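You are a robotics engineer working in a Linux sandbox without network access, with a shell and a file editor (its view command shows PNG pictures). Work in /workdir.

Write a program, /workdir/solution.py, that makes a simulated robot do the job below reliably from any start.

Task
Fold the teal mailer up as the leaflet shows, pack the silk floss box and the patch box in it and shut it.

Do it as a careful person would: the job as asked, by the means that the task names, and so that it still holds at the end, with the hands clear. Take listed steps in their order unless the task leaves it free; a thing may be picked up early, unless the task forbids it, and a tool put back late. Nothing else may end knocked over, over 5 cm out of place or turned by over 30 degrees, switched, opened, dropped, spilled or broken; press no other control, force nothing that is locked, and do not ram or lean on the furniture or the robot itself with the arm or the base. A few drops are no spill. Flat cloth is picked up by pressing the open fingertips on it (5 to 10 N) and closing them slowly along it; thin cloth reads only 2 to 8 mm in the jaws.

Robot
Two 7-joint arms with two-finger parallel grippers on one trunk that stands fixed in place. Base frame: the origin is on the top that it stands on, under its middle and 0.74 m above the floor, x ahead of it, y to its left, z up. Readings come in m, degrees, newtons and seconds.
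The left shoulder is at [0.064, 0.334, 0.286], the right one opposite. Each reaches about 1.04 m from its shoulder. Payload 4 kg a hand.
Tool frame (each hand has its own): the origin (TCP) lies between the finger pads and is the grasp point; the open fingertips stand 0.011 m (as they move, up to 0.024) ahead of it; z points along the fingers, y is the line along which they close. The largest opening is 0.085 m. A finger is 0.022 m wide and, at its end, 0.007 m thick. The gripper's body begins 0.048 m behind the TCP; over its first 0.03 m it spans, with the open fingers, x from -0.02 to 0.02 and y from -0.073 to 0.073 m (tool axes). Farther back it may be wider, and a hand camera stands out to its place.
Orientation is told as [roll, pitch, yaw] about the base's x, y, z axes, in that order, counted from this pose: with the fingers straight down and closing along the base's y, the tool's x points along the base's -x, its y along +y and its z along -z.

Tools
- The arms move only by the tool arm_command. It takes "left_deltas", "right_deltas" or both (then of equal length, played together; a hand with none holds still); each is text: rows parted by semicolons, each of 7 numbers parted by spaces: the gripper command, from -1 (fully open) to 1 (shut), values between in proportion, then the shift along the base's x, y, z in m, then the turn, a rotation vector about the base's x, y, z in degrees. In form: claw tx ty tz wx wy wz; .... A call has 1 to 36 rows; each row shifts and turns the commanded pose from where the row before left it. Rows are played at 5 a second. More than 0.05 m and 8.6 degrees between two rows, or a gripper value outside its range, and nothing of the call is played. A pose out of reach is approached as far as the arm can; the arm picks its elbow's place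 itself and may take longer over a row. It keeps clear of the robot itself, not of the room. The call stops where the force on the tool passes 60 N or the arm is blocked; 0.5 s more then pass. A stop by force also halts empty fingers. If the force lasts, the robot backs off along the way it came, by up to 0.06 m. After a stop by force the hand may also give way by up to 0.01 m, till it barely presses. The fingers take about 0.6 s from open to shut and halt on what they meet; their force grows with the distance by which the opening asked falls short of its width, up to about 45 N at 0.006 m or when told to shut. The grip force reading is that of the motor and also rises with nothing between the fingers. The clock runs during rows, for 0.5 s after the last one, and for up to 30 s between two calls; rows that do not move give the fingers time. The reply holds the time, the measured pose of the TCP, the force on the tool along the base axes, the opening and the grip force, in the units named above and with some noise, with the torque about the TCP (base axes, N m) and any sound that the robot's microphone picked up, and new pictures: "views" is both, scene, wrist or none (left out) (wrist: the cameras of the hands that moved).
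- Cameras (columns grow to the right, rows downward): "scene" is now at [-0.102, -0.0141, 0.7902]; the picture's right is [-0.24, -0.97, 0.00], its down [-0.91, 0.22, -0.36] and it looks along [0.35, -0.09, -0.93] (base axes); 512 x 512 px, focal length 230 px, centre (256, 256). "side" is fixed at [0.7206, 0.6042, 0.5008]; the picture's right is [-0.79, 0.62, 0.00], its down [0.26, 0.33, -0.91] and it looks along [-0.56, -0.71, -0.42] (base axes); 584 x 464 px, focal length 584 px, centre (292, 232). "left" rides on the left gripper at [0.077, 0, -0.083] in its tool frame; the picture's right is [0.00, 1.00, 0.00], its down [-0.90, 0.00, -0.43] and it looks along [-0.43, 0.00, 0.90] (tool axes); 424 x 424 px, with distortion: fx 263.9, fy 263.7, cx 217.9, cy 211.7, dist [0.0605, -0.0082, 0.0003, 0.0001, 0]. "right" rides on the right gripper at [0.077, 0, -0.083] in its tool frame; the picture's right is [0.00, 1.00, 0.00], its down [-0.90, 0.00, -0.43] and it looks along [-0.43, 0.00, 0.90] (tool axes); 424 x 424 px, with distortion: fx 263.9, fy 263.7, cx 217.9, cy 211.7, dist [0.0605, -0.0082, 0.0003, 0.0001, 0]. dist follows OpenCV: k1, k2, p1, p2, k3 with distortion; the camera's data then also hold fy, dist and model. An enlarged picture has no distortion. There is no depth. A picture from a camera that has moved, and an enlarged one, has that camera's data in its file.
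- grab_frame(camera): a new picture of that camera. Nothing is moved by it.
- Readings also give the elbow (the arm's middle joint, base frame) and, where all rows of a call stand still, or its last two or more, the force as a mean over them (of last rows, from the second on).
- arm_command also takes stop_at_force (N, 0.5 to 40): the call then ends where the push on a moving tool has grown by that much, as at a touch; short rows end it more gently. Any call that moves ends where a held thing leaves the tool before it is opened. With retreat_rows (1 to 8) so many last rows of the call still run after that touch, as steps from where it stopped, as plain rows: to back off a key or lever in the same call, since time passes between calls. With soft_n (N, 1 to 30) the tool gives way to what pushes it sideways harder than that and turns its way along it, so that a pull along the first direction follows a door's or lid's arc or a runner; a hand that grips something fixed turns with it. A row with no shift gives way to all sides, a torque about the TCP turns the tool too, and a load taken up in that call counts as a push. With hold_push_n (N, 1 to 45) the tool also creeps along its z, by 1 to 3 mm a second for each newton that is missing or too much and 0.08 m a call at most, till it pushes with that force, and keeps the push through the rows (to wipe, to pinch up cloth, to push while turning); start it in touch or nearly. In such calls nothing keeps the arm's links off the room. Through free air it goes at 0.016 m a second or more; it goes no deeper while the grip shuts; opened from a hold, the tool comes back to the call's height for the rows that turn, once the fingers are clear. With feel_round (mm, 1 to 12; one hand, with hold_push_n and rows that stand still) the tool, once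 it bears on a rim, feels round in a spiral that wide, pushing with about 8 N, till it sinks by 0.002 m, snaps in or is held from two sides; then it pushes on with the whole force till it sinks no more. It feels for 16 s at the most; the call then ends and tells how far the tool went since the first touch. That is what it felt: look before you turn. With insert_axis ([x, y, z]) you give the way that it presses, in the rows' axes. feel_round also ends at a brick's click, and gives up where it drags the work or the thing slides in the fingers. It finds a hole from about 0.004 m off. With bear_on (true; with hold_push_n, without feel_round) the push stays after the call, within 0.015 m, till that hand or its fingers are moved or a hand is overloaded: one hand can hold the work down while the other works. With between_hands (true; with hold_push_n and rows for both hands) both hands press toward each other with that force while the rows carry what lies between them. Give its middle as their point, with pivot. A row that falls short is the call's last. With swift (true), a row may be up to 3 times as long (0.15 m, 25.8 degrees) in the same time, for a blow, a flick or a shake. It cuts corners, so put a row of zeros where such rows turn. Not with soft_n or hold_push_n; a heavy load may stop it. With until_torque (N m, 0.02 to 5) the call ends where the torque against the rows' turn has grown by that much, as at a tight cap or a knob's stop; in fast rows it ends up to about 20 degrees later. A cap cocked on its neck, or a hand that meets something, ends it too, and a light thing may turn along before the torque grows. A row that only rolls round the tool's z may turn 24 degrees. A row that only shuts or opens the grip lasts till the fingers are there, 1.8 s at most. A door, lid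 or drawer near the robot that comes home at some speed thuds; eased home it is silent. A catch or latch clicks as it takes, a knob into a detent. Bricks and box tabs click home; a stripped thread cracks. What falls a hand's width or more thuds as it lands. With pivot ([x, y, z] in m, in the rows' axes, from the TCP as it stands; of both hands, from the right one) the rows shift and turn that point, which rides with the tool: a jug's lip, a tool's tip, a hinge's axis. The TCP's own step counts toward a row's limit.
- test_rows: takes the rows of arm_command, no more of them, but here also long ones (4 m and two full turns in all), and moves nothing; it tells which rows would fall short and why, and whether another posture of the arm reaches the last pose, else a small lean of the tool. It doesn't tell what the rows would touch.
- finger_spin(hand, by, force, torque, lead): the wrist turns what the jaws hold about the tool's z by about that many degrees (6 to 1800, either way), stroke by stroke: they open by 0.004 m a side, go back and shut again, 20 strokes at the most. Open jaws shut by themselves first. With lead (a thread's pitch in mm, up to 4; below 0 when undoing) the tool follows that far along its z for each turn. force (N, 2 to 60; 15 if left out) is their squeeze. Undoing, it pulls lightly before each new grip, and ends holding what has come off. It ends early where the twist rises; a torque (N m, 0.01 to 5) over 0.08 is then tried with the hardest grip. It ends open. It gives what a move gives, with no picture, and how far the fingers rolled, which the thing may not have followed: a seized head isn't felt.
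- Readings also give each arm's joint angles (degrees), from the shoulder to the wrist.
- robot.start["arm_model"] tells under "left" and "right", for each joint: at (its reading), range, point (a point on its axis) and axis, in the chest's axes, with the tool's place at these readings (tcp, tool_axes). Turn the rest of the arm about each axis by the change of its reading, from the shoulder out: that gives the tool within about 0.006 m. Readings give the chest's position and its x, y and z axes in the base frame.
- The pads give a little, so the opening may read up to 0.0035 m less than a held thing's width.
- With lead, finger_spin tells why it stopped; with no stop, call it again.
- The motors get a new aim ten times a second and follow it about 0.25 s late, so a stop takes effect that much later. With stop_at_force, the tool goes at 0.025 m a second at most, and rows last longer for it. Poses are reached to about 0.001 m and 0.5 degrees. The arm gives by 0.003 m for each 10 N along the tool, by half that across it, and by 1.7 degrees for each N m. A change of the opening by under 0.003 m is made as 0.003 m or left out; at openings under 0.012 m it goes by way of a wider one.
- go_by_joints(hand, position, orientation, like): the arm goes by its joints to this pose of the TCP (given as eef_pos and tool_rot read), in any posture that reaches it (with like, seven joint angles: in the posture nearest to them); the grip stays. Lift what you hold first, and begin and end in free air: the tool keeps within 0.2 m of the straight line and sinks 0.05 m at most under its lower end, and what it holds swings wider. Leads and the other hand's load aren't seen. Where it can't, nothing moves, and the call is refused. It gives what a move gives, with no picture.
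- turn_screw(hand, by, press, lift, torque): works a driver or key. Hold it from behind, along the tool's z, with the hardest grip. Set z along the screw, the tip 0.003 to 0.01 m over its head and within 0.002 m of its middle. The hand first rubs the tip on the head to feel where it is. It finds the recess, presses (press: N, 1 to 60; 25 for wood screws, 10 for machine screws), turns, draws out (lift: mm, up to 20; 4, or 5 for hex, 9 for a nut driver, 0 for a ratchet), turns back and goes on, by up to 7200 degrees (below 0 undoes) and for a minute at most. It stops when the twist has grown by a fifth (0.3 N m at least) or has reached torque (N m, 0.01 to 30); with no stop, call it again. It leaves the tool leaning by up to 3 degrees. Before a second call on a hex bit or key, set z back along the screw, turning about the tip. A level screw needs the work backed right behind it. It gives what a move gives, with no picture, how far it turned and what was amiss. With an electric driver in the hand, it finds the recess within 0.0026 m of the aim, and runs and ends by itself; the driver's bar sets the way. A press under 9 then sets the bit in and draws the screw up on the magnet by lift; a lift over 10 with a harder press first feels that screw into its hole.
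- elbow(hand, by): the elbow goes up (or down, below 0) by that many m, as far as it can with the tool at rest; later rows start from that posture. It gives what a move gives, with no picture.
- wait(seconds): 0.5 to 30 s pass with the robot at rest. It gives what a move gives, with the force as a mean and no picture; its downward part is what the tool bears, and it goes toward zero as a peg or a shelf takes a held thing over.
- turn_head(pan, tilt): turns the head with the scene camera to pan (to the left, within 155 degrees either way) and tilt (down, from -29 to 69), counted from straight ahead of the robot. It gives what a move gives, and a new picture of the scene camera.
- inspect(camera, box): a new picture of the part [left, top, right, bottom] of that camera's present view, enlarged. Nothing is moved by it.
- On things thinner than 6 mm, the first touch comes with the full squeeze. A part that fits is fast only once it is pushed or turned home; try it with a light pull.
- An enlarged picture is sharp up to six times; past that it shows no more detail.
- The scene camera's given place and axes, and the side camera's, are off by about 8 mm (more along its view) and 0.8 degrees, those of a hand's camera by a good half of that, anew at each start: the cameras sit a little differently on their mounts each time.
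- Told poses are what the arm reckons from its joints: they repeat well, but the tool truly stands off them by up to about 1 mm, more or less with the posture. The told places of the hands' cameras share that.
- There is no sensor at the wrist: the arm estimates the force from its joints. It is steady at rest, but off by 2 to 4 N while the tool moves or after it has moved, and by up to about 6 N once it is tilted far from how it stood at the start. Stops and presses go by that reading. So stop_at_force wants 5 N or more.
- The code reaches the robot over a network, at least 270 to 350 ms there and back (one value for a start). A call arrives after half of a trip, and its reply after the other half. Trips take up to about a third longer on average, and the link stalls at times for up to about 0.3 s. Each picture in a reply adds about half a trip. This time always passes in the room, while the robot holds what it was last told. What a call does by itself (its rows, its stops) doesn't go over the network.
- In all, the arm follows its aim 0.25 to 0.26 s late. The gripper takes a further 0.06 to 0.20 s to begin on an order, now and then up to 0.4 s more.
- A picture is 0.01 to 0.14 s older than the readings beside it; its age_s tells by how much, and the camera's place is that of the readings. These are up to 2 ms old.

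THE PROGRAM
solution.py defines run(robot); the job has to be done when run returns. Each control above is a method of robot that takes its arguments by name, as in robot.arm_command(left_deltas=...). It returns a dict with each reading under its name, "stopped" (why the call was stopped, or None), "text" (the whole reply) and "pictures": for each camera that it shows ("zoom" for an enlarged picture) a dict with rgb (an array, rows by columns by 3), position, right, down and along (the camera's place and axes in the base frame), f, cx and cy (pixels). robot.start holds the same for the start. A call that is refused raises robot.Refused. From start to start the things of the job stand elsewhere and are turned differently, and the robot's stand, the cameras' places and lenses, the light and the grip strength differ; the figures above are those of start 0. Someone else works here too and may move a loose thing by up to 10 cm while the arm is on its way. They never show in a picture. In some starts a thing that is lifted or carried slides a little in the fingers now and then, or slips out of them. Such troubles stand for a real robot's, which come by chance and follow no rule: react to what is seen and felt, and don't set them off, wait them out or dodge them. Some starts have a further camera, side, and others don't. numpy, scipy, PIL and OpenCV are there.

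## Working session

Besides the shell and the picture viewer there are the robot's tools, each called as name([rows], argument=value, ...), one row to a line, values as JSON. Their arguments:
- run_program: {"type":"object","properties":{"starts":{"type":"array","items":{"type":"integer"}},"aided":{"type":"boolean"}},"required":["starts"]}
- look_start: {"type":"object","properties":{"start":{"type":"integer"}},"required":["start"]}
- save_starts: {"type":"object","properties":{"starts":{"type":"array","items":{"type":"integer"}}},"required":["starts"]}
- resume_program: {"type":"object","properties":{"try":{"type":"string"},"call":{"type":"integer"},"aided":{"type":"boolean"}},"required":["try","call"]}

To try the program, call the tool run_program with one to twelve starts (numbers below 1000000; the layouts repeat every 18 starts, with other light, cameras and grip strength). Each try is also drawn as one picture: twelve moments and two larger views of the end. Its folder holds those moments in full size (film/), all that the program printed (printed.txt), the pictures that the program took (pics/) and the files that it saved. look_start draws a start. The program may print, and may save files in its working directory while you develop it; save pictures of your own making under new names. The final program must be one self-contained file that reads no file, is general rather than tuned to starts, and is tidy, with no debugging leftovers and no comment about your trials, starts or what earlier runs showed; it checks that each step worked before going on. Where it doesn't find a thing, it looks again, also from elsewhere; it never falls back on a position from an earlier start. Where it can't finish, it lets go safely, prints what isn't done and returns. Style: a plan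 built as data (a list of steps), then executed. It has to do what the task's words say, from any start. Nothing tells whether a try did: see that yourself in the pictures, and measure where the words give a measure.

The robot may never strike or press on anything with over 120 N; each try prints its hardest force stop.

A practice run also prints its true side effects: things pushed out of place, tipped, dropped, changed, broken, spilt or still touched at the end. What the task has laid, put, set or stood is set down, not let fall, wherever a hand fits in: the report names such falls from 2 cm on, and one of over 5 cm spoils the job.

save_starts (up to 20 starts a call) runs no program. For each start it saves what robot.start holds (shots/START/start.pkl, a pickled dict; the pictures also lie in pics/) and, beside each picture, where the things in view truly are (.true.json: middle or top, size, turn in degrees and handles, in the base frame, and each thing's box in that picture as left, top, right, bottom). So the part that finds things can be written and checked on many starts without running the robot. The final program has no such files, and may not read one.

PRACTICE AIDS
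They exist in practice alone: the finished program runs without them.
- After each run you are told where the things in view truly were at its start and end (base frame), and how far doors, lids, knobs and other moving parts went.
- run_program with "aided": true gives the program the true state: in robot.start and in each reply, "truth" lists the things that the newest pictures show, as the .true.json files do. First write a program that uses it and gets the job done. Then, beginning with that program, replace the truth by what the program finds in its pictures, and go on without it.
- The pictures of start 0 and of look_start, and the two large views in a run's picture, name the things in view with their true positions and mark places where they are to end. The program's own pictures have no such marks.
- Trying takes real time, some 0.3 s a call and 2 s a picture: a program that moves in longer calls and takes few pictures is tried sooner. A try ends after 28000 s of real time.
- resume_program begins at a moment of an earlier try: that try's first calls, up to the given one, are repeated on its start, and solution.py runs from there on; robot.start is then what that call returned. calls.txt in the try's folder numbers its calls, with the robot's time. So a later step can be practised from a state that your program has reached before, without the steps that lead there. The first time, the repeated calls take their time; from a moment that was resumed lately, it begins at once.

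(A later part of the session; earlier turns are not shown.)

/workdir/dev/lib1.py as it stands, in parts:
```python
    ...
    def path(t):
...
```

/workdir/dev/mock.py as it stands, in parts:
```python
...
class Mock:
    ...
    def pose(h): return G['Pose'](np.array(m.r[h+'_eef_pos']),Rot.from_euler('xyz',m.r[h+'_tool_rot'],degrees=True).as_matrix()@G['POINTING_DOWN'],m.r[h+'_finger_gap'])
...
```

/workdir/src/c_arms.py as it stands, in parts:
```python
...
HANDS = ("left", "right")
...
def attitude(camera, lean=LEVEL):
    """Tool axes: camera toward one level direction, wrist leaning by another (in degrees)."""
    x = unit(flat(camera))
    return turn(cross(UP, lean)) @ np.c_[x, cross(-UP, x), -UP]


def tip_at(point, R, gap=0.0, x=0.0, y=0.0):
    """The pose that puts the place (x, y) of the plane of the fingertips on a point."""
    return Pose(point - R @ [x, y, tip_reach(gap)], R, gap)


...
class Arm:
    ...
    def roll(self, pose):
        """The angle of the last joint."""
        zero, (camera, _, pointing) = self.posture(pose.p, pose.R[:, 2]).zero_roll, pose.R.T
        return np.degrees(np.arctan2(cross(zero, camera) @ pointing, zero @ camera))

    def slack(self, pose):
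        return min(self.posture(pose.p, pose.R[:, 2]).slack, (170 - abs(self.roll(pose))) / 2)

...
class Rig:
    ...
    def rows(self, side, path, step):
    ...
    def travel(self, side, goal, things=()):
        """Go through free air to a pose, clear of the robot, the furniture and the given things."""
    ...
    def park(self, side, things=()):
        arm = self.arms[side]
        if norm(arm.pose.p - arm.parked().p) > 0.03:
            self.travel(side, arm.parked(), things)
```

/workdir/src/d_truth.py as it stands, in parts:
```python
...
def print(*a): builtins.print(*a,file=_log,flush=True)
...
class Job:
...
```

```bash
cd /workdir && cat src/c_arms.py src/d_truth.py
```

```text
# ---------------------------------------------------------------- arms and hands

HANDS = ("left", "right")
OTHER = {"left": "right", "right": "left"}
WIDEST = 0.085
PAD_WIDTH, PAD_THICKNESS = 0.022, 0.0047
UPPER_ARM, FOREARM, HAND_LENGTH = 0.4208, 0.3143, 0.3095
POINTING_DOWN = np.diag([-1.0, 1.0, -1.0])

# Obstacles are capsules (one end, the other end, radius); this is the robot's camera post.
POST = [np.array(capsule) for capsule in (
    (0, 0, 0, 0, 0, 0.04, 0.052), (-0.06, 0, 0.095, 0.045, 0, 0.095, 0.03),
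    (-0.02, 0, 0.1, -0.11, 0, 0.85, 0.03))]
# Spheres (tool x, y, z, radius) round the gripper's body, its cameras and the wrist.
HAND_BODY = np.array(
    [(0, 0, -0.085, 0.039), (0, 0, -0.125, 0.044), (0, 0, -0.17, 0.047), (0, 0, -0.215, 0.047),
     (0, 0, -0.26, 0.047), (0, 0, -0.31, 0.06), (0.08, 0, -0.09, 0.024),
     (0.055, 0, -0.115, 0.018), (0.058, 0.028, -0.16, 0.022), (0.058, -0.028, -0.16, 0.022),
     (-0.043, 0, -0.105, 0.021), (0, 0.047, -0.068, 0.018), (0, -0.047, -0.068, 0.018),
     (0, 0.04, -0.09, 0.022), (0, -0.04, -0.09, 0.022)])

Pose = namedtuple("Pose", "p R gap")


def tip_reach(gap):
    """How far the fingertips stand ahead of the TCP at this opening."""
    return np.sqrt(0.0575 ** 2 - (gap / 2 - 0.0055) ** 2) - 0.033


def attitude(camera, lean=LEVEL):
    """Tool axes: camera toward one level direction, wrist leaning by another (in degrees)."""
    x = unit(flat(camera))
    return turn(cross(UP, lean)) @ np.c_[x, cross(-UP, x), -UP]


def tip_at(point, R, gap=0.0, x=0.0, y=0.0):
    """The pose that puts the place (x, y) of the plane of the fingertips on a point."""
    return Pose(point - R @ [x, y, tip_reach(gap)], R, gap)


def tip_of(pose, x=0.0, y=0.0):
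    return pose.p + pose.R @ [x, y, tip_reach(pose.gap)]


def tip_corners(R, gap=0.0):
    """The outer corners of the fingertips, from the point between them."""
    return np.array([R @ [i * PAD_WIDTH / 2, j * (gap / 2 + PAD_THICKNESS), 0]
                     for i in SIDES for j in SIDES])


def shifted(pose, by):
    return pose._replace(p=pose.p + by)


def hand_spheres(pose):
    reach = tip_reach(pose.gap)
    fingers = [(0, s * (pose.gap / 2 + out), reach - back, radius) for s in SIDES
               for out, back, radius in ((0.002, 0.011, 0.011), (0.006, 0.03, 0.013),
                                         (0.015, 0.052, 0.018))]
    spheres = np.vstack([fingers, HAND_BODY])
    return np.c_[spheres[:, :3] @ pose.R.T + pose.p, spheres[:, 3]]


def clearance(spheres, capsules):
    capsules = np.asarray(capsules)
    start, along = capsules[:, :3], capsules[:, 3:6] - capsules[:, :3]
    offset = spheres[:, None, :3] - start
    share = np.clip((offset * along).sum(-1) / ((along * along).sum(-1) + 1e-12), 0, 1)
    return (norm(offset - share[..., None] * along) - capsules[:, 6] - spheres[:, 3:]).min()


Posture = namedtuple("Posture", "elbow wrist slack zero_roll")


class Arm:
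    """One arm, reckoned with its elbow up, and the pose that its hand was last sent to."""

    def __init__(self, start, side):
        model = start["arm_model"][side]
        points = np.array(model["point"]) @ np.array(start["chest axes"]) + start["chest position"]
        self.shoulder = np.r_[points[0, :2], points[1, 2]]
        self.sign = 1 if side == "left" else -1
        self.base = np.r_[flat(self.shoulder), self.shoulder, 0.055]
        self.pose = None

    def parked(self):
        return Pose(np.array([0.27, self.sign * 0.54, 0.27]), attitude(X), self.pose.gap)

    def posture(self, p, pointing):
        """Elbow and wrist for a hand, with the degrees left to the joints' ends."""
        wrist = p - HAND_LENGTH * pointing
        span = np.clip(norm(wrist - self.shoulder), 0.12, UPPER_ARM + FOREARM - 1e-3)
        along = unit(wrist - self.shoulder)
        ahead = (UPPER_ARM ** 2 - FOREARM ** 2 + span ** 2) / (2 * span)
        elbow = (self.shoulder + ahead * along
                 + np.sqrt(UPPER_ARM ** 2 - ahead ** 2) * unit(UP - along[2] * along))
        forearm = unit(wrist - elbow)
        bend, cock = np.degrees(np.arccos(np.clip(
            [unit(elbow - self.shoulder) @ forearm, forearm @ pointing], -1, 1)))
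        slack = min(145 - bend, bend - 20, 117 - cock, cock - 12,
                    300 * (norm(flat(wrist - self.shoulder)) - 0.12))
        return Posture(elbow, wrist, slack, unit(forearm - (forearm @ pointing) * pointing))

    def roll(self, pose):
        """The angle of the last joint."""
        zero, (camera, _, pointing) = self.posture(pose.p, pose.R[:, 2]).zero_roll, pose.R.T
        return np.degrees(np.arctan2(cross(zero, camera) @ pointing, zero @ camera))

    def slack(self, pose):
        return min(self.posture(pose.p, pose.R[:, 2]).slack, (170 - abs(self.roll(pose))) / 2)

    def capsules(self, pose):
        elbow, wrist = self.posture(pose.p, pose.R[:, 2])[:2]
        return [self.base, np.r_[self.shoulder, elbow, 0.09], np.r_[elbow, wrist, 0.055],
                *(np.r_[s[:3], s] for s in hand_spheres(pose))]

    def room(self, pose, obstacles):
        """The least distance of hand and arm from the obstacles and from the arm's own base."""
        elbow, wrist = self.posture(pose.p, pose.R[:, 2])[:2]
        hand = hand_spheres(pose)
        links = [np.r_[a + (b - a) * k, 0.05] for a, b in ((self.shoulder, elbow), (elbow, wrist))
                 for k in (0.2, 0.4, 0.6, 0.8, 1.0)]
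        return min(clearance(np.vstack([hand, links]), obstacles), clearance(hand, [self.base]),
                   (hand[6:, 2] - hand[6:, 3]).min())

    def blend(self, start, end, rolls, swing=False):
        """Poses from start to end, straight or swinging round the base, rolling evenly."""
        angles = [azimuth_of(pose.p - self.shoulder) * swing for pose in (start, end)]
        (p0, z0), (p1, z1) = (np.array([pose.p - self.shoulder, pose.R[:, 2]]) @ turn(angle * UP)
                              for pose, angle in zip((start, end), angles))
        count = int(max(norm(end.p - start.p) / 0.04, abs(rolls[1] - rolls[0]) / 15,
                        abs(angles[1] - angles[0]) / 8, norm(z1 - z0) / 0.12)) + 1
        poses = []
        for k in np.arange(1, count) / count:
            swung = turn(np.interp(k, (0, 1), angles) * UP)
            p, z = self.shoulder + swung @ (p0 + k * (p1 - p0)), swung @ unit(z0 + k * (z1 - z0))
            x = turn(z * np.interp(k, (0, 1), rolls)) @ self.posture(p, z).zero_roll
            poses.append(Pose(p, np.c_[x, cross(z, x), z], end.gap))
        return poses + [end]


class Rig:
    """Moves both hands through lists of absolute poses and keeps what the robot reports."""

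    def __init__(self, robot):
        self.robot = robot
        self.reading = robot.start
        self.arms = {side: Arm(robot.start, side) for side in HANDS}
        self.furniture = []
        self.heard = ""
        for side, arm in self.arms.items():
            arm.pose = self.measured(side)

    def note(self, reply):
        self.reading = reply
        self.heard += reply["text"]
        return reply

    def measured(self, side):
        R = Rotation.from_euler("xyz", self.reading[side + "_tool_rot"], degrees=True).as_matrix()
        return Pose(np.array(self.reading[side + "_eef_pos"]), R @ POINTING_DOWN,
                    float(np.clip(self.reading[side + "_finger_gap"], 0, WIDEST)))

    def lag(self, side):
        """How far the hand is held off its commanded place: the arm's spring tells the load."""
        return self.measured(side).p - self.arms[side].pose.p

    def rows(self, side, path, step):
        pose, rows = self.arms[side].pose, []
        for goal in path:
            spin = turn_between(pose.R, goal.R)
            count = max(1, int(np.ceil(max(norm(goal.p - pose.p) / step, norm(spin) / 8.4) - 1e-6)))
            rows += [np.r_[1 - 2 * goal.gap / WIDEST, (goal.p - pose.p) / count,
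                           spin / count]] * count
            pose = goal
        rows = np.array(rows)
        rows[:, 1:4] = np.diff(np.cumsum(rows[:, 1:4], 0).round(4), axis=0, prepend=0)
        return rows

    def play(self, side, path, step=0.03, **options):
        """One attempt at a path, `step` metres a row; tells why it was stopped, if it was."""
        arm, rows = self.arms[side], self.rows(side, path, step)
        for first in range(0, len(rows), 36):
            text = "; ".join(" ".join(f"{v:.5f}" for v in row) for row in rows[first:first + 36])
            reply = self.note(self.robot.arm_command(
                **{side + "_deltas": text}, views="none", **options))
            if reply["stopped"] or "out of reach" in reply["text"]:
                arm.pose = self.measured(side)._replace(gap=path[-1].gap)
                return reply["stopped"] or "out of reach"
        arm.pose = path[-1]._replace(p=arm.pose.p + rows[:, 1:4].sum(0))
        return None

    def move(self, side, path, step=0.03):
        stopped = self.play(side, path, step)
        if stopped:
            raise Failure(f"the {side} hand was stopped: {stopped}")

    def withdraw(self, side, by, gap=None, step=0.02):
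        """Back the hand off from where it is; letting go of something may stop it once or twice."""
        pose = self.arms[side].pose
        goal = Pose(self.measured(side).p + by, pose.R, pose.gap if gap is None else gap)
        for _ in range(3):
            if not self.play(side, [goal], step):
                return

    def obstacles(self, side, alone=False):
        other = self.arms[OTHER[side]]
        return POST + self.furniture + other.capsules(other.parked() if alone else other.pose)

    def fits(self, side, poses, things=(), room=0.008, alone=False):
        """Whether the arm can take these poses; `alone` reckons with the other one parked."""
        arm = self.arms[side]
        if any(arm.slack(pose) < 2 for pose in poses):
            return False
        obstacles = np.array(self.obstacles(side, alone) + list(things))
        return all(arm.room(pose, obstacles) > room for pose in poses)

    def routes(self, side, goal):
        """Ways to a pose: straight, then ever higher and wider arches."""
        arm = self.arms[side]
        start = arm.pose._replace(gap=goal.gap)
        roll = arm.roll(start)
        roll += 360 * round((self.reading[side + "_joint angles"][6] - roll) / 360)
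        rolls = (roll, arm.roll(goal))
        yield arm.blend(start, goal, rolls)
        for height, bulge, swing in itertools.product(
                (0.12, 0.2, 0.28), (0, 0.08, 0.16), (False, True)):
            a, b = (shifted(pose, max(0, height - pose.p[2]) * UP) for pose in (start, goal))
            turns = (roll + wrap(arm.roll(a) - roll), rolls[1] + wrap(arm.roll(b) - rolls[1]))
            over = arm.blend(a, b, turns, swing)
            over = [shifted(pose, bulge * sin(180 * (i + 1) / len(over)) * X)
                    for i, pose in enumerate(over)]
            yield (arm.blend(start, a, (roll, turns[0])) + over
                   + arm.blend(b, goal, (turns[1], rolls[1])))

    def travel(self, side, goal, things=()):
        """Go through free air to a pose, clear of the robot, the furniture and the given things."""
        arm, obstacles = self.arms[side], np.array(self.obstacles(side) + list(things))
        ends = (arm.pose._replace(gap=goal.gap), goal)
        need_room = min(0.02, *(arm.room(pose, obstacles) - 0.001 for pose in ends))
        need_slack = min(2, *(arm.slack(pose) - 1 for pose in ends))
        best = (-np.inf, None)
        for route in self.routes(side, goal):
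            merit = min(min(arm.room(pose, obstacles) - need_room,
                            (arm.slack(pose) - need_slack) / 500) for pose in route)
            best = max(best, (merit, route), key=lambda entry: entry[0])
            if merit >= 0:
                break
        if best[0] < -0.02:
            print('NOWAY',side,arm.pose.p,arm.pose.R[:,2].round(2),goal.p,goal.R[:,2].round(2),[(round(arm.room(p,obstacles)*1e3),round(arm.slack(p))) for p in best[1]]) #DBG
            raise Failure(f"no free way for the {side} hand")
        self.move(side, best[1], 0.048)

    def park(self, side, things=()):
        arm = self.arms[side]
        if norm(arm.pose.p - arm.parked().p) > 0.03:
            self.travel(side, arm.parked(), things)


import builtins
np.set_printoptions(precision=4, suppress=True, linewidth=200)
_log=open('log.txt','w')
def print(*a): builtins.print(*a,file=_log,flush=True)
TRUE={'front wall':'front','back wall':'back','lid':'lid','tuck flap':'tuck'}
for _s,_n in((1,'right'),(-1,'left')):
    for _a,_b in(('front ear','front ear'),('back ear','back ear'),('outer wall','outer'),('wall top','top'),('inner wall','inner'),('lid wing','wing')): TRUE[_n+' '+_a]=(_b,_s)
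def short(k): return k if isinstance(k,str) else ''.join(w[0] for w in k[0].split())+'+-'[k[1]<0]
class Spy:
    """wraps the robot: keeps the truth, logs odd replies"""
    def __init__(s,robot):
        s._r=robot; s.T={}; s.start=robot.start; s.Refused=robot.Refused; s.seen={}; s.n=0; s.time=0; s.take(robot.start); s.cams=dict(robot.start.get('pictures') or {})
    def take(s,r):
        s.time=r.get('time',s.time)
        for x in r.get('truth') or []: k=x['name'].replace('teal mailer ',''); s.T[k]=x; s.seen[k]=s.n
    def __getattr__(s,k):
        f=getattr(s._r,k)
        def g(**kw):
            r=f(**kw); s.n+=1; s.take(r)
            if k=='grab_frame': s.cams.update(r['pictures'])
            if k in('arm_command','go_by_joints'):
                ex=[l[:170] for l in r['text'].split('\n') if l and not l.startswith(('left_','right_','time','chest','head')) and 'joints allow' not in l and 'as was asked' not in l]
                if ex: print('   !',s.n,ex)
            return r
        return g
    def mailer(s):
        m=s.T['teal mailer']
        return Mailer(m['centre'],m['yaw'],{v:s.T[k]['now'] for k,v in TRUE.items() if k in s.T})
    def text(s):
        m=s.T['teal mailer']
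        return ' '.join('%s=%.0f%s'%(short(v),s.T[k]['now'],'?'*(s.seen[k]<s.n)) for k,v in TRUE.items() if k in s.T and abs(s.T[k]['now'])>1.5)+' | %s %.0f %s'%(m['centre'],m['yaw'],m['tilt'] or '')
    def zoom(s,cam,p,size=0.3):
        if cam not in s.cams: s.grab_frame(camera=cam)
        c=s.cams[cam]
        d=np.array(p)-c['position']; z=d@c['along']; u=c['cx']+c['f']*(d@c['right'])/z; v=c['cy']+c['f']*(d@c['down'])/z; r=c['f']*size/2/z
        H,W=c['rgb'].shape[:2]
        return s.inspect(camera=cam,box=[int(max(0,u-r)),int(max(0,v-r)),int(min(W,u+r)),int(min(H,v+r))])
def dbg(job,tag,side=None):
    r=job.rig; e=''
    if side:
        a=r.arms[side]; e='lag %s gap %.4f slack %.0f room %.3f'%((job.mailer.axes.T@r.lag(side)*1e3).round(1),r.reading[side+'_finger_gap'],a.slack(a.pose),a.room(a.pose,r.obstacles(side)))
    print('[%d %.0fs] %s:'%(job.robot.n,job.robot.time,tag),job.robot.text(),e)
class Job:
    def __init__(s,robot):
        s.robot=Spy(robot); s.rig=Rig(s.robot); s.boxes={}
        if 'teal mailer' not in s.robot.T: s.robot.grab_frame(camera='scene')
        s.mailer=s.robot.mailer()
    def look(s,*a,**k):
        s.mailer=s.robot.mailer(); return s.mailer
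    def things(s): return s.mailer.capsules()
```

```bash
cd /workdir && cat src/e_push.py src/e_skill.py dev/e6.py dev/e7.py
```

```text
# ---------------------------------------------------------------- sliding the flat blank

BALANCE = np.array([0.0, 0.055, 0.0])       # where the flat blank's weight acts
GYRATION = 0.125                            # mean lever of its friction on the table
FREE_STRIP = (-0.07, 0.35)                  # depths of the table that the blank may cover
# Places on the right half of the rim where a fingertip can push: x, y, the inward direction
# and how far from it the push may point without slipping.
PUSH_PLACES = (
    (0.03, -0.1035, 90, 18), (0.06, -0.1035, 90, 18), (0.085, -0.1015, 90, 15),
    (0.1227, -0.068, 180, 18), (0.1227, -0.0487, 135, 45), (0.16, -0.0434, 90, 18),
    (0.183, -0.0424, 90, 18), (0.2007, -0.024, 180, 15), (0.2007, 0.024, 180, 15),
    (0.183, 0.0424, 270, 18), (0.16, 0.0434, 270, 18), (0.1227, 0.0487, 225, 45),
    (0.1227, 0.068, 180, 15), (0.1193, 0.158, 180, 12), (0.10, 0.178, 251, 18),
    (0.067, 0.215, 180, 18), (0.03, 0.2455, 270, 18), (0.0, 0.2455, 270, 18))
Push = namedtuple("Push", "point inward direction length shift spin")


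def blank_pushes():
    """Every push, with the shift of the balance point and the spin that follow from it."""
    pushes = []
    for (x, y, inward, spread), s in itertools.product(PUSH_PLACES, SIDES):
        point, mirror = np.array([s * x, y, 0.0]), [s, 1, 1]
        for slant in np.linspace(-spread, spread, 3 if spread < 30 else 7):
            force = heading(inward + slant) * mirror
            rate = cross(point - BALANCE, force)[2] / GYRATION ** 2
            velocity = force + rate * cross(UP, point - BALANCE)
            for length in (0.015, 0.03, 0.05, 0.08, 0.12, 0.17):
                spin = np.degrees(rate * length / norm(velocity))
                if length < 0.09 or abs(spin) > 170 * length:
                    shift = turn(spin / 2 * UP) @ force * length / norm(velocity)
                    pushes.append(Push(point, heading(inward) * mirror, unit(velocity), length,
                                       shift * np.sinc(spin / 360), spin))
    return pushes


def after_push(mailer, push, share=1.0):
    yaw = mailer.yaw + share * push.spin
    shift = (turn((share - 1) * push.spin / 2 * UP) @ push.shift * share
             * np.sinc(share * push.spin / 360) / np.sinc(push.spin / 360))
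    return mailer.moved(mailer.at(*(BALANCE + shift)) - turn(yaw * UP) @ BALANCE, yaw)


def ranked_pushes(mailer, goal):
    """The pushes, best first, each judged together with the best one that could follow it."""
    pushes = blank_pushes()
    shifts = np.array([complex(*push.shift[:2]) for push in pushes])
    spins = np.radians([push.spin for push in pushes])
    points = np.array([complex(*(push.point - BALANCE)[:2]) for push in pushes])
    rim = np.vstack([panel.outline for panel in PANELS.values()]) - BALANCE
    rim = rim[:, 0] + 1j * rim[:, 1]
    target, target_yaw = complex(*goal.at(*BALANCE)[:2]), np.radians(goal.yaw)

    def error(place, yaw):
        return np.hypot(abs(place - target), 0.16 * np.angle(np.exp(1j * (yaw - target_yaw))))

    yaw = np.radians(mailer.yaw)
    places, yaws = complex(*mailer.at(*BALANCE)[:2]) + shifts * np.exp(1j * yaw), yaw + spins
    facing = np.exp(1j * yaws)[:, None]
    depths = (places[:, None] + facing * rim).real
    outside = (np.maximum(FREE_STRIP[0] - depths.min(1), 0)
               + np.maximum(depths.max(1) - FREE_STRIP[1], 0))
    behind_post = (places[:, None] + facing * points).real < 0.11
    second = (error(places[:, None] + facing * shifts, yaws[:, None] + spins) + behind_post).min(1)
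    first = error(places, yaws)
    cost = np.minimum(first, 0.4 * first + 0.6 * second + 0.004) + 1.5 * outside
    return [pushes[i] for i in np.argsort(cost) if mailer.at(*pushes[i].point)[0] > 0.09][:200]


def leans_to_try(amounts=(18, 32)):
    return [LEVEL] + [amount * heading(azimuth) for amount in amounts
                      for azimuth in (0, 45, -45, 90, -90, 135, -135)]


def pushing_path(mailer, push, facing, lean):
    """A shut hand comes down beside the rim, then goes along with the blank that it pushes."""
    path = []
    for share in np.linspace(0, 1, int(push.length / 0.03) + 2):
        now = after_push(mailer, push, share)
        inward = now.axes @ push.inward
        R = attitude(facing * inward, lean)
        corners = tip_corners(R)
        drop = corners[:, 2].min()
        lead = (corners[corners[:, 2] < drop + 0.0025] @ inward).max()
        path.append(tip_at(now.at(*push.point) - lead * inward - drop * UP, R))
    beside = shifted(path[0], -0.022 * mailer.axes @ push.inward)
    return [shifted(beside, 0.04 * UP), beside] + path


def push_once(job, goal):
    rig, mailer = job.rig, job.mailer
    busy = sorted(HANDS, key=lambda side: norm(rig.arms[side].pose.p - mailer.middle))
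    for push in ranked_pushes(mailer, goal):
        for lean, side, facing in itertools.product(leans_to_try(), busy, SIDES):
            path = pushing_path(mailer, push, facing, lean)
            rolls = [rig.arms[side].roll(pose) for pose in path]
            if np.ptp(rolls) < 120 and rig.fits(side, path, job.things(), 0.015, alone=True):
                rig.park(OTHER[side], job.things())
                rig.travel(side, path[0], job.things())
                rig.move(side, path[1:], 0.012)
                rig.withdraw(side, 0.05 * UP - 0.005 * after_push(mailer, push).axes @ push.inward)
                job.mailer = after_push(mailer, push)
                print('push',side,push.point,push.length,lean.round(),job.mailer.middle,round(job.mailer.yaw)) #DBG
                return
    raise Failure("no hand can push the blank")


def slide_blank(job, goal):
    """Push the flat blank about by its rim till it lies where it can be worked on."""
    for _ in range(25):
        mailer = job.look()
        dbg(job,'slide') #DBG
        if norm(mailer.middle - goal.middle) < 0.015 and abs(wrap(mailer.yaw - goal.yaw)) < 6:
            return
        push_once(job, goal)
    raise Failure("the blank did not come to its place")


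# ---------------------------------------------------------------- holding and folding flaps

Flap = namedtuple("Flap", "crease outward length")      # crease: a point on it, on the table


def bring(job, goals):
    """Take the hands to their poses, each as soon as the other one is out of its way."""
    rig, things = job.rig, job.things()
    order = sorted(goals, key=lambda side: not rig.fits(side, [goals[side]], room=0.004))
    if not rig.fits(order[0], [goals[order[0]]], room=0.004):
        rig.park(OTHER[order[0]], things)
    for side in order:
        rig.travel(side, goals[side], things)


def swept(rig, side, path, count=6):
    """What an arm passes through on a path, as obstacles."""
    picks = np.unique(np.linspace(0, len(path) - 1, count).round().astype(int))
    return [capsule for i in picks for capsule in rig.arms[side].capsules(path[i])]


def standing(point, R, gap=0.0):
    """The pose in which the lowest corner of the fingertips is at a point's height."""
    return tip_at(point - tip_corners(R, gap)[:, 2].min() * UP, R, gap)


def find_hold(job, side, spots, things):
    """A pose in which this hand can press one of the spots down, or None."""
    rig, mailer = job.rig, job.mailer
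    options = itertools.product(leans_to_try((10, 20, 30)), spots, (90, -90, 0, 180))
    best = (0.006, None)
    for lean, spot, camera in options:
        pose = standing(spot, attitude(heading(mailer.yaw + camera), lean))
        if spot[0] < job.table_edge - 0.012 and rig.arms[side].slack(pose) > 3:
            room = rig.arms[side].room(pose, POST + rig.furniture + things)
            best = max(best, (min(room, 0.02) - norm(lean) * 2e-4, pose), key=lambda e: e[0])
    return best[1]


def with_holder(job, paths, spots, states=()):
    """Pick a path that one hand can follow while the other holds; bring both there and press."""
    rig = job.rig
    panels = [capsule for state in (job.mailer, *states) for capsule in state.capsules()]
    for path in paths:
        for side in sorted(HANDS, key=lambda side: -rig.arms[side].sign * (path[0].p - spots[0])[1]):
            rolls = [rig.arms[side].roll(pose) for pose in path]
            if np.ptp(rolls) < 200 and rig.fits(side, path, room=0.003, alone=True):
                hold = find_hold(job, OTHER[side], spots, panels + swept(rig, side, path))
                if hold:
                    print('hold',side,job.mailer.axes.T@(tip_of(hold)-job.mailer.middle),hold.R[:,2].round(2),hold.R[:,0].round(1),path[0].R[:,2].round(2)) #DBG
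                    bring(job, {OTHER[side]: shifted(hold, 0.03 * UP), side: path[0]})
                    rig.move(OTHER[side], [shifted(hold, 0.006 * UP)])
                    rig.move(OTHER[side], [shifted(hold, -0.009 * UP)] * 2, 0.005)
                    return side, path
    raise Failure("the hands cannot both reach the mailer")


def flap_pose(flap, across, up, lean, aside):
    """The shut hand with the lower edge of its side that faces the crease at (across, up)."""
    R = turn(cross(UP, flap.outward) * lean) @ attitude(flap.outward, aside)
    low = PAD_THICKNESS * sin(norm(aside))
    return tip_at(flap.crease + across * flap.outward + (up + low) * UP, R, x=-PAD_WIDTH / 2)


def asides(flap):
    """Leans along the crease, which may bring a flap within reach."""
    along = cross(UP, flap.outward)
    return [amount * along * (1 if along[0] > 0 else -1) for amount in (0, 12, 24, -12, 34)]


def flick_path(flap, angle, preload, aside):
    """The fingertips bear on the edge of a flat flap and take it up by friction."""
    path = [flap_pose(flap, flap.length + 0.012, up, 0, aside) for up in (0.03, -0.0005)]
    for t in np.linspace(0, angle, int(angle / 5) + 1):
        path.append(flap_pose(flap, (flap.length - preload) * cos(t),
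                              (flap.length - 0.55 * preload) * sin(t) - 0.001 * cos(t),
                              min(t, 15), aside))
    return path + [shifted(path[-1], 0.025 * (cos(angle) * flap.outward + sin(angle) * UP))]


def flick(job, flap, angle, preload, spots):
    """Raise a flat flap so far that it stays off the table when it springs back."""
    rig = job.rig
    side, path = with_holder(
        job, (flick_path(flap, angle, preload, aside) for aside in asides(flap)), spots)
    rig.move(side, path[1:2], 0.01)
    rig.move(side, path[2:3] * 2, 0.005)
    error = rig.lag(side) @ flap.outward - 0.9 * preload
    dbg(job,'edge err %.4f'%error,side) #DBG
    path = [shifted(pose, error * flap.outward) for pose in path]
    rig.move(side, path[2:-1], 0.01)
    dbg(job,'flicked',side) #DBG
    rig.withdraw(side, path[-1].p - path[-2].p)
    return side


def sweep_point(flap, t, radius, lean):
    """Where the pad's edge goes for the flap to stand at t: under its edge, later on its face."""
    along, under = np.array([cos(t), sin(t)]), np.array([sin(t), -cos(t)])
    facing, down = np.array([-cos(lean), sin(lean)]), np.array([-sin(lean), -cos(lean)])
    if t <= 90 - lean:
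        return [0, CARD / 2] + flap.length * along + 0.012 * down
    return [0, CARD / 2] + radius * along + PAD_WIDTH * max(0, under @ facing) * under


def sweep_path(flap, start, end, aside, lean=25):
    """Push a flap that is off the table up and over; past upright, push it near its crease."""
    points = []
    for t in np.linspace(start, end, int((end - start) / 7) + 2):
        radius = np.interp(t, (95, 115), (flap.length - 0.012, 0.045))
        points.append(sweep_point(flap, t, radius, lean))
    points = [points[0] + [0.02, 0.04], points[0] + [0.02, 0]] + points
    return [flap_pose(flap, across, max(up, 0.001 + PAD_WIDTH * sin(lean)), lean, aside)
            for across, up in points]


def let_go(job, side):
    job.rig.withdraw(side, 0.04 * UP)


def run(robot):
    job=Job(robot); rig=job.rig; job.table_edge=0.29
    for h in HANDS: rig.arms[h].pose=rig.arms[h].pose._replace(gap=0)
    goals=[Mailer([0.14,-s*0.14,0],s*55-90) for s in SIDES]; q=job.mailer
    g=min(goals,key=lambda g:norm(g.at(*BALANCE)-q.at(*BALANCE))+0.003*abs(wrap(g.yaw-q.yaw)))
    for i in range(4):
        m=job.look(); dbg(job,'slide')
        if norm(m.middle-g.middle)<0.025 and abs(wrap(m.yaw-g.yaw))<8: break
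        push_once(job,g)
    job.robot.zoom('side',m.middle,0.5)
    m=job.look(); s=1 if m.x[0]>0 else -1
    flap=Flap(m.at(0,HALF_WIDTH),m.y,0.198)
    side=flick(job,flap,28,0.004,[m.at(0,0.02),m.at(s*0.04,0.02)]); let_go(job,OTHER[side])
    m=job.look(); dbg(job,'rest')
    flap=Flap(m.at(s*0.015,HALF_WIDTH),m.y,0.198)
    side,path=with_holder(job,(sweep_path(flap,m.folds['back'],152,a) for a in asides(flap)),[m.at(s*0.128,0),m.at(s*0.175,0)],[m.folded({'back':a}) for a in (60,90,120,150)])
    n=len(path)
    for k in range(1,n,3):
        rig.move(side,path[k:k+3],0.025 if k<n-5 else 0.006); dbg(job,'sweep',side)
        if k in(7,n-3,n-2,n-1): job.robot.zoom('side',m.at(0,0,0.05),0.5)
    rig.move(side,path[-2:-8:-1],0.02); rig.withdraw(side,0.07*m.y+0.05*UP); let_go(job,OTHER[side]); dbg(job,'rest')
    job.robot.zoom('side',m.at(0,0,0.05),0.5)
import re,pickle
def run(robot):
    job=Job(robot); rig=job.rig; out=[]
    for h in HANDS: rig.arms[h].pose=rig.arms[h].pose._replace(gap=0)
    rig.park('left'); rig.travel('right',tip_at(np.array([0.3,0.0,0.2]),attitude(X)))
    arm=rig.arms['right']; rng=np.random.default_rng(0); first=True
    for k in range(110):
        if k<70: c=np.array([0,0,0.]); az=rng.uniform(-25,50)
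        else: c=np.array([0.06,0.33,0]); az=rng.uniform(-80,-10)
        z=rng.choice([0.002,0.002,0.06,0.12,0.2]); cam=rng.choice([0,90,-90,150]); lean=rng.choice([0,0,20,35])*heading(rng.uniform(-50,50))
        R=attitude(heading(cam),lean)
        a=tip_at(c+0.26*heading(az)+z*UP,R); 
        path=[a]+[shifted(a,-heading(az)*d) for d in np.arange(0.01,0.25,0.01)]
        if arm.slack(a)<3: continue
        p=arm.pose; rows=[]
        for g in path: rows.append(np.r_[1,g.p-p.p,turn_between(p.R,g.R)]); p=g
        r=robot.test_rows(right_deltas='; '.join(' '.join('%.5f'%v for v in x) for x in rows))
        if first: print(r); first=False
        m=re.search(r'row (\d+): ([^;]*);',r['text'])
        if not m: print(k,r['text'][:100]); continue
        g=path[int(m.group(1))-1]; out.append((g,m.group(2)))
        o=rig.obstacles('right')
        print(k,m.group(1),m.group(2)[-14:],tip_of(g).round(3),cam,lean[:2].round(),'post %.3f other %.3f'%(arm.room(g,POST),arm.room(g,o[3:])))
    pickle.dump([(tuple(g),t) for g,t in out],open('lim.pkl','wb')); print(rig.reading['left_elbow'],rig.arms['left'].posture(rig.arms['left'].pose.p,-UP))
```

run_program(starts=[9], aided=true)

```text
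start 9: the program crashed; ended at 11 s after 2 calls; force stops 0; side effects: none; picture: runs/024_start9/film.png
truly, at the start (base frame, m): teal mailer middle [0.107, 0.148, 0.002], turned -175.0 degrees; silk floss box middle [0.166, -0.272, 0.008], turned -117.0 degrees; teal mailer inside top [0.107, 0.144, 0.003], turned -175.0 degrees; patch box middle [0.184, 0.39, 0.008], turned -107.0 degrees; teal mailer left inner wall middle [0.281, 0.162, 0.002], turned to -0.0 degrees (shut 90.0, open 0.0); teal mailer left wall top middle [0.25, 0.159, 0.002], turned to -0.0 degrees (shut 90.0, open 0.0); teal mailer left back ear middle [0.213, 0.082, 0.002], turned to 0.0 degrees (shut 90.0, open 0.0); teal mailer left outer wall middle [0.219, 0.157, 0.002], turned to -0.0 degrees (shut 90.0, open 0.0); teal mailer left lid wing middle [0.211, 0.006, 0.002], turned to 0.0 degrees (shut 90.0, open 0.0); teal mailer left front ear middle [0.201, 0.23, 0.002], turned to -0.0 degrees (shut 90.0, open 0.0); teal mailer back wall middle [0.113, 0.072, 0.002], turned to -0.0 degrees (shut 90.0, open 0.0)
truly, at the end (base frame, m): teal mailer middle [0.107, 0.148, 0.002], turned -175.0 degrees; silk floss box middle [0.166, -0.272, 0.008], turned -117.0 degrees; teal mailer inside top [0.107, 0.144, 0.003], turned -175.0 degrees; patch box middle [0.184, 0.39, 0.008], turned -107.0 degrees; teal mailer left inner wall middle [0.281, 0.162, 0.002], turned to -0.0 degrees (shut 90.0, open 0.0); teal mailer left wall top middle [0.25, 0.159, 0.002], turned to -0.0 degrees (shut 90.0, open 0.0); teal mailer left front ear middle [0.201, 0.23, 0.002], turned to -0.0 degrees (shut 90.0, open 0.0); teal mailer left back ear middle [0.213, 0.082, 0.002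], turned to 0.0 degrees (shut 90.0, open 0.0); teal mailer left lid wing middle [0.211, 0.006, 0.002], turned to 0.0 degrees (shut 90.0, open 0.0); teal mailer left outer wall middle [0.219, 0.157, 0.002], turned to -0.0 degrees (shut 90.0, open 0.0); teal mailer front wall middle [0.101, 0.223, 0.002], turned to 0.0 degrees (shut 90.0, open 0.0)
truly, parts that move: teal mailer left inner wall turns from 90 (shut) to 0 (open) degrees: -0 at the start, -0 to -0 on the way, -0 at the end; teal mailer left wall top turns from 90 (shut) to 0 (open) degrees: -0 at the start, -0 to -0 on the way, -0 at the end; teal mailer left back ear turns from 90 (shut) to 0 (open) degrees: 0 at the start, 0 to 0 on the way, 0 at the end; teal mailer left outer wall turns from 90 (shut) to 0 (open) degrees: -0 at the start, -0 to -0 on the way, -0 at the end; teal mailer left lid wing turns from 90 (shut) to 0 (open) degrees: 0 at the start, 0 to 0 on the way, 0 at the end; teal mailer left front ear turns from 90 (shut) to 0 (open) degrees: -0 at the start, -0 to -0 on the way, -0 at the end; teal mailer back wall turns from 90 (shut) to 0 (open) degrees: -0 at the start, -0 to -0 on the way, -0 at the end; teal mailer front wall turns from 90 (shut) to 0 (open) degrees: 0 at the start, 0 to 0 on the way, 0 at the end
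Traceback (most recent call last):
  File "solution.py", line 725, in run
    rig.park('left'); rig.travel('right',tip_at(np.array([0.3,0.0,0.2]),attitude(X)))
                      ~~~~~~~~~~^^^^^^^^^^^^^^^^^^^^^^^^^^^^^^^^^^^^^^^^^^^^^^^^^^^^^
  File "solution.py", line 426, in travel
    self.move(side, best[1], 0.048)
    ~~~~~~~~~^^^^^^^^^^^^^^^^^^^^^^
  File "solution.py", line 370, in move
    raise Failure(f"the {side} hand was stopped: {stopped}")
<run_path>.Failure: the right hand was stopped: out of reach
```

```bash
cd /workdir && cat last.sh; sh last.sh 400; cat runs/024_start9/calls.txt | cut -c1-600; ls runs/024_start9
```

```text
d=$(ls -d runs/* | tail -1); echo $d; cat $d/log.txt | cut -c1-${1:-260}
runs/024_start9
   ! 2 ['right hand out of reach, approached as far as the arm can: row 10 (row 10: joint 6, 7 at its end (1 is at the shoulder); short by 0.002 m and 4.0 degrees)']
1 5.9 s arm_command
2 10.9 s arm_command
calls.txt
film
film.png
log.txt
pics
printed.txt
solution.py
```

```bash
cd /workdir && cat dev/kin.py dev/mock.py dev/t_push.py; python3 - <<'E'
import pickle
for i in range(18):
    s=pickle.load(open(f'shots/{i}/start.pkl','rb'))
    print(i,s['left_eef_pos'],s['left_joint angles'],s['right_eef_pos'],s['right_joint angles'])
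print(s['arm_model'])
E
```

```text
class Arm:
    def __init__(s,start,h):
        m=start['arm_model'][h]; s.h=h
        c=np.array(start['chest position']); A=np.array(start['chest axes']).T
        s.at=np.radians(m['at']); s.lim=np.radians(m['range'])
        s.P=np.array(m['point'])@A.T+c; s.ax=np.array(m['axis'])@A.T
        s.ax/=np.linalg.norm(s.ax,axis=1)[:,None]
        s.tcp=A@m['tcp']+c; s.R=A@np.array(m['tool_axes']).T
        s.K=[np.array([[0,-a[2],a[1]],[a[2],0,-a[0]],[-a[1],a[0],0]]) for a in s.ax]
        s.K2=[k@k for k in s.K]
    def fk(s,q):
        R=np.eye(3);t=np.zeros(3);P=[];A=[]
        for i in range(7):
            P.append(R@s.P[i]+t);A.append(R@s.ax[i]); d=q[i]-s.at[i]
            Q=np.eye(3)+np.sin(d)*s.K[i]+(1-np.cos(d))*s.K2[i]
            t=t+R@(s.P[i]-Q@s.P[i]);R=R@Q
        return R@s.tcp+t,R@s.R,np.array(P),np.array(A)
    def ik(s,p,R,q,it=60,rest=None):
        q=np.array(q,float)
        for k in range(it):
            x,Q,P,A=s.fk(q); E=R@Q.T
            e=np.r_[p-x,0.3*cv2.Rodrigues(E)[0].ravel()]
            J=np.vstack([np.cross(A,x-P).T,0.3*A.T])
            Ji=J.T@np.linalg.inv(J@J.T+1e-5*np.eye(6))
            d=Ji@e
            n=np.zeros(7); n[2]=-0.3*q[2]; n[4]=-0.3*q[4]
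            n=n-Ji@(J@n)
            if np.abs(e).max()<2e-5 and np.abs(n).max()<2e-3: break
            d=d+n; q=q+d*min(1,0.4/np.abs(d).max())
        q=(q+np.pi)%(2*np.pi)-np.pi
        return q,np.abs(e).max()
    def margin(s,q): return np.degrees(np.minimum(q-s.lim[:,0],s.lim[:,1]-q))
    def solve(s,p,R):
        w=p-0.31*R[:,2]-s.P[0]; az=np.arctan2(w[1],w[0]); sg=1 if s.h=='left' else -1
        q,e=s.ik(p,R,[-sg*az,0.3,0,1.9,0,1.0,0])
        return q,e
def hand(yaw,lean=(0,0)):
    """camera towards base direction yaw; wrist leaning by (x,y) degrees"""
    return rv([-lean[1],lean[0],0])@rz(yaw+180)@R0
import pickle,glob,json,numpy as np
from scipy.spatial.transform import Rotation as Rot
class Mock:
    class Refused(Exception): pass
    def __init__(s,n):
        s.start=pickle.load(open(f'/workdir/shots/{n}/start.pkl','rb')); T={}
        for f in glob.glob(f'/workdir/shots/{n}/pics/*.true.json'):
            for t in json.load(open(f))['things']: T[t['name']]=t
        s.start['truth']=list(T.values()); s.r=dict(s.start); s.r['text']=''; s.r['truth']=[]; s.hook=None
    def arm_command(s,views=None,**k):
        for h in('left','right'):
            if h+'_deltas' not in k: continue
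            a=np.array([[float(v) for v in r.split()] for r in k[h+'_deltas'].split(';')])
            assert len(a)<=36 and np.linalg.norm(a[:,1:4],axis=1).max()<=0.05 and np.linalg.norm(a[:,4:],axis=1).max()<=8.6 and abs(a[:,0]).max()<=1
            for r in a:
                s.r[h+'_eef_pos']=s.r[h+'_eef_pos']+r[1:4]; s.r[h+'_finger_gap']=(1-r[0])*0.0425
                s.r[h+'_tool_rot']=(Rot.from_rotvec(r[4:],degrees=True)*Rot.from_euler('xyz',s.r[h+'_tool_rot'],degrees=True)).as_euler('xyz',degrees=True)
                if s.hook: s.hook(h)
            s.r['time']+=0.2*len(a)+0.85
        return dict(s.r)
    def inspect(s,**k): return dict(s.r)
    def grab_frame(s,**k): return dict(s.r)
def audit(job,m,G):
    rig=job.rig; worst={'slack':(99,),'room':(99,)}
    def pose(h): return G['Pose'](np.array(m.r[h+'_eef_pos']),Rot.from_euler('xyz',m.r[h+'_tool_rot'],degrees=True).as_matrix()@G['POINTING_DOWN'],m.r[h+'_finger_gap'])
    def hook(h):
        a=rig.arms[h]; p=pose(h); j=list(m.r[h+'_joint angles']); j[6]=a.roll(p); m.r[h+'_joint angles']=j
        worst['slack']=min(worst['slack'],(round(a.slack(p),1),h,job.robot.n,tuple(p.p.round(3).tolist())))
        worst['room']=min(worst['room'],(round(float(a.room(p,rig.obstacles(h))),3),h,job.robot.n,tuple(p.p.round(3).tolist())))
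    m.hook=hook
    def report():
        r=str(worst).replace('np.float64',''); worst.update(slack=(99,),room=(99,)); return r
    return report
import sys,time,os; sys.path.insert(0,'/workdir/dev'); os.chdir('/tmp')
from mock import *
for f in 'a_head b_model c_arms d_truth e_push'.split(): exec(open(f'/workdir/src/{f}.py').read())
for n in range(18):
    m=Mock(n); job=Job(m); rep=audit(job,m,globals()); cnt=[0]; t=time.time()
    def look():
        cnt[0]+=1; q=job.mailer; job.mailer=q.moved(q.middle+np.random.randn(3)*0.003,q.yaw+np.random.randn()*2); return job.mailer
    job.look=look
    goals=[Mailer([0.14,-s*0.14,0],s*55-90) for s in SIDES]; q=job.mailer
    g=min(goals,key=lambda g:norm(g.at(*BALANCE)-q.at(*BALANCE))+0.003*abs(wrap(g.yaw-q.yaw)))
    try: slide_blank(job,g); r='ok'
    except Failure as e: r=e
    builtins.print(n,r,cnt[0],'sim %.0f cpu %.0f'%(m.r['time'],time.time()-t),rep())
0 [0.3767, -0.0055, 0.2772] [41.7, 22.6, -7.1, 83.9, 2.9, 73.6, 130.9] [0.4765, -0.5097, 0.3009] [5.2, 23.5, 43.4, 83.5, -16.2, 79.4, -141.2]
1 [0.5394, -0.0648, 0.2901] [40.5, 46.9, 3.8, 38.2, -2.8, 94.9, 141.9] [0.0621, -0.6769, 0.324] [-83.1, 5.4, 7.5, 97.8, -0.7, 76.9, -89.2]
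2 [0.4189, 0.1894, 0.299] [-7.6, 14.9, -36.8, 94.0, 9.1, 74.2, 149.4] [0.4939, -0.2264, 0.3178] [-24.3, 31.3, -64.0, 80.0, 27.9, 85.5, 141.6]
3 [0.4528, -0.0807, 0.335] [50.3, 37.2, 10.1, 48.7, -6.1, 94.5, 137.2] [0.0647, -0.8011, 0.2337] [-85.3, 25.5, 6.5, 87.5, -3.0, 67.2, -87.7]
4 [0.543, 0.0258, 0.3177] [25.6, 38.5, -15.4, 50.6, 9.5, 91.9, 142.5] [0.5109, -0.4755, 0.3063] [16.1, 29.8, 57.3, 78.9, -24.8, 84.5, -140.0]
5 [0.0617, 0.6767, 0.3424] [-81.8, 4.8, 8.9, 95.0, -0.8, 80.2, -89.2] [0.3759, 0.0242, 0.2825] [48.0, 23.9, -0.1, 80.6, 0.1, 75.5, 131.9]
6 [0.4305, 0.4568, 0.2654] [7.6, 14.9, 34.1, 99.4, -9.0, 68.5, -151.1] [0.3741, 0.0408, 0.2446] [48.9, 26.9, -1.1, 83.0, 0.5, 70.1, 130.0]
7 [0.3743, -0.0429, 0.3101] [52.0, 24.7, 3.6, 74.1, -1.5, 81.1, 131.5] [0.062, -0.6772, 0.3163] [-83.7, 5.6, 7.0, 98.9, -0.7, 75.4, -89.3]
8 [0.4196, 0.5286, 0.333] [4.7, 16.2, 45.6, 86.9, -11.6, 81.7, -138.5] [0.3756, 0.0232, 0.2653] [47.9, 24.3, -0.2, 83.2, 0.1, 72.4, 131.9]
9 [0.3522, 0.5185, 0.3428] [-7.7, 4.9, 28.2, 95.3, -2.4, 80.4, -143.8] [0.4527, 0.0796, 0.2952] [45.6, 37.1, -1.1, 55.9, 0.7, 87.0, 133.5]
10 [0.543, -0.0239, 0.2888] [31.6, 43.2, -11.9, 46.8, 8.1, 90.7, 139.8] [0.0642, -0.8012, 0.2888] [-84.8, 23.1, 7.3, 80.8, -2.9, 76.3, -87.8]
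11 [0.0641, 0.801, 0.2374] [-79.8, 25.5, 15.0, 87.4, -7.0, 68.1, -84.0] [0.3751, 0.0219, 0.2375] [48.7, 25.5, 1.0, 86.6, -0.4, 67.9, 132.3]
12 [0.4586, 0.042, 0.2537] [25.6, 28.4, -16.4, 80.2, 8.1, 72.5, 137.4] [0.4192, -0.446, 0.2805] [15.2, 12.7, 41.3, 100.0, -8.9, 70.6, -151.6]
13 [0.4505, 0.5822, 0.3156] [-11.4, 23.1, 33.3, 78.9, -12.6, 81.7, -135.6] [0.3709, 0.0608, 0.2639] [50.1, 27.9, -2.2, 77.7, 1.3, 74.4, 127.7]
14 [0.4633, 0.2843, 0.299] [-39.4, 29.8, -71.9, 90.1, 28.5, 81.0, 145.1] [0.4392, -0.1364, 0.2796] [0.0, 21.8, -38.2, 89.7, 13.9, 73.2, 139.8]
15 [0.3758, -0.015, 0.2475] [48.8, 24.4, 2.1, 86.5, -0.9, 69.2, 133.5] [0.0647, -0.8005, 0.2772] [-88.4, 23.5, 1.8, 82.2, -0.7, 74.4, -89.7]
16 [0.437, 0.5136, 0.3079] [0.2, 16.9, 35.8, 89.0, -10.1, 77.2, -143.4] [0.3718, 0.0568, 0.2921] [52.1, 26.6, 1.9, 74.5, -0.9, 79.0, 129.6]
17 [0.3762, -0.0092, 0.2972] [44.2, 22.1, -3.9, 80.7, 1.5, 77.3, 131.7] [0.4339, -0.4859, 0.2779] [8.0, 16.9, 40.8, 95.7, -11.6, 71.6, -144.6]
{'left': {'at': [44.24, 22.12, -3.94, 80.69, 1.54, 77.27, 131.73], 'range': [[-175.0, 175.0], [-126.0, 126.0], [-175.0, 175.0], [2.0, 145.0], [-175.0, 175.0], [-117.0, 117.0], [-175.0, 175.0]], 'point': [[0.06, 0.33, -0.1283], [0.0637, 0.3339, 0.0], [0.1249, 0.2832, 0.1949], [0.177, 0.2236, 0.39], [0.3077, 0.0677, 0.3442], [0.3764, -0.0094, 0.3208], [0.3762, -0.0095, 0.1533]], 'axis': [[0.0, 0.0, -1.0], [0.6977, 0.7164, 0.0], [0.2697, -0.2627, 0.9264], [0.7416, 0.6703, -0.0259], [0.6498, -0.7274, -0.2207], [0.7458, 0.6661, 0.0003], [0.0, 0.0005, -1.0]], 'slides': [False, False, False, False, False, False, False], 'tcp': [0.3762, -0.0094, 0.0113], 'tool_axes': [[-1.0, -0.0007, 0.0], [-0.0007, 1.0, 0.0005], [0.0, 0.0005, -1.0]]}, 'right': {'at': [7.97, 16.93, 40.82, 95.69, -11.63, 71.62, -144.64], 'range':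 [[-175.0, 175.0], [-126.0, 126.0], [-175.0, 175.0], [2.0, 145.0], [-175.0, 175.0], [-117.0, 117.0], [-175.0, 175.0]], 'point': [[0.06, -0.33, -0.1283], [0.0607, -0.3353, 0.0], [0.1223, -0.3331, 0.2013], [0.1862, -0.3193, 0.4013], [0.3511, -0.4283, 0.3347], [0.4333, -0.4862, 0.3014], [0.4336, -0.4861, 0.1339]], 'axis': [[0.0, 0.0, 1.0], [-0.1386, 0.9904, 0.0], [-0.2884, -0.0404, -0.9567], [0.5145, 0.8361, -0.1904], [-0.775, 0.5484, 0.3141], [0.5779, 0.8161, 0.001], [-0.0017, -0.0001, 1.0]], 'slides': [False, False, False, False, False, False, False], 'tcp': [0.4339, -0.4861, -0.0081], 'tool_axes': [[-1.0, -0.001, -0.0017], [-0.001, 1.0, 0.0], [0.0017, 0.0001, -1.0]]}}
```

```bash
cd /workdir && cat > /tmp/t1.py <<'E'
import sys,time,os; sys.path.insert(0,'/workdir/dev'); os.chdir('/tmp')
from mock import *
for f in 'a_head b_model c_arms d_truth'.split(): exec(open(f'/workdir/src/{f}.py').read())
P=builtins.print
m=Mock(9); job=Job(m); rig=job.rig
for h in HANDS: P(h,rig.arms[h].roll(rig.arms[h].pose),m.start[h+'_joint angles'])
for h in HANDS: rig.arms[h].pose=rig.arms[h].pose._replace(gap=0)
rig.park('left')
old=rig.move
def mv(side,path,step):
    a=rig.arms[side]
    for p in path: P(p.p,p.R[:,0].round(2),round(a.roll(p)),round(a.slack(p)))
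    P(len(rig.rows(side,path,step)))
rig.move=mv
rig.travel('right',tip_at(np.array([0.3,0.0,0.2]),attitude(X)))
E
python3 /tmp/t1.py
```

```text
left -147.0799826150042 [-7.7, 4.9, 28.2, 95.3, -2.4, 80.4, -143.8]
right -133.80423516881706 [45.6, 37.1, -1.1, 55.9, 0.7, 87.0, 133.5]
[0.4527 0.0796 0.2952] [-1.  0.  0.] -134 18
[0.4804 0.0743 0.2893] [-0.97 -0.26  0.  ] -151 9
[0.5054 0.0688 0.2834] [-0.87 -0.5   0.  ] -168 1
[0.5251 0.063  0.2775] [-0.71 -0.71  0.  ] 175 -3
[0.5374 0.0569 0.2715] [-0.5  -0.87  0.  ] 159 5
[0.5403 0.0507 0.2656] [-0.26 -0.97  0.  ] 143 13
[0.5329 0.0441 0.2597] [-0. -1.  0.] 128 21
[0.5148 0.0373 0.2538] [ 0.26 -0.97  0.  ] 114 28
[0.4864 0.0303 0.2479] [ 0.5  -0.87 -0.  ] 100 35
[0.4487 0.0231 0.242 ] [ 0.71 -0.71  0.  ] 87 41
[0.4035 0.0156 0.2361] [ 0.87 -0.5   0.  ] 75 47
[0.3531 0.0079 0.2301] [ 0.97 -0.26  0.  ] 64 52
[0.3    0.     0.2242] [1. 0. 0.] 54 45
[0.3    0.     0.2242] [1. 0. 0.] 54 45
26
```

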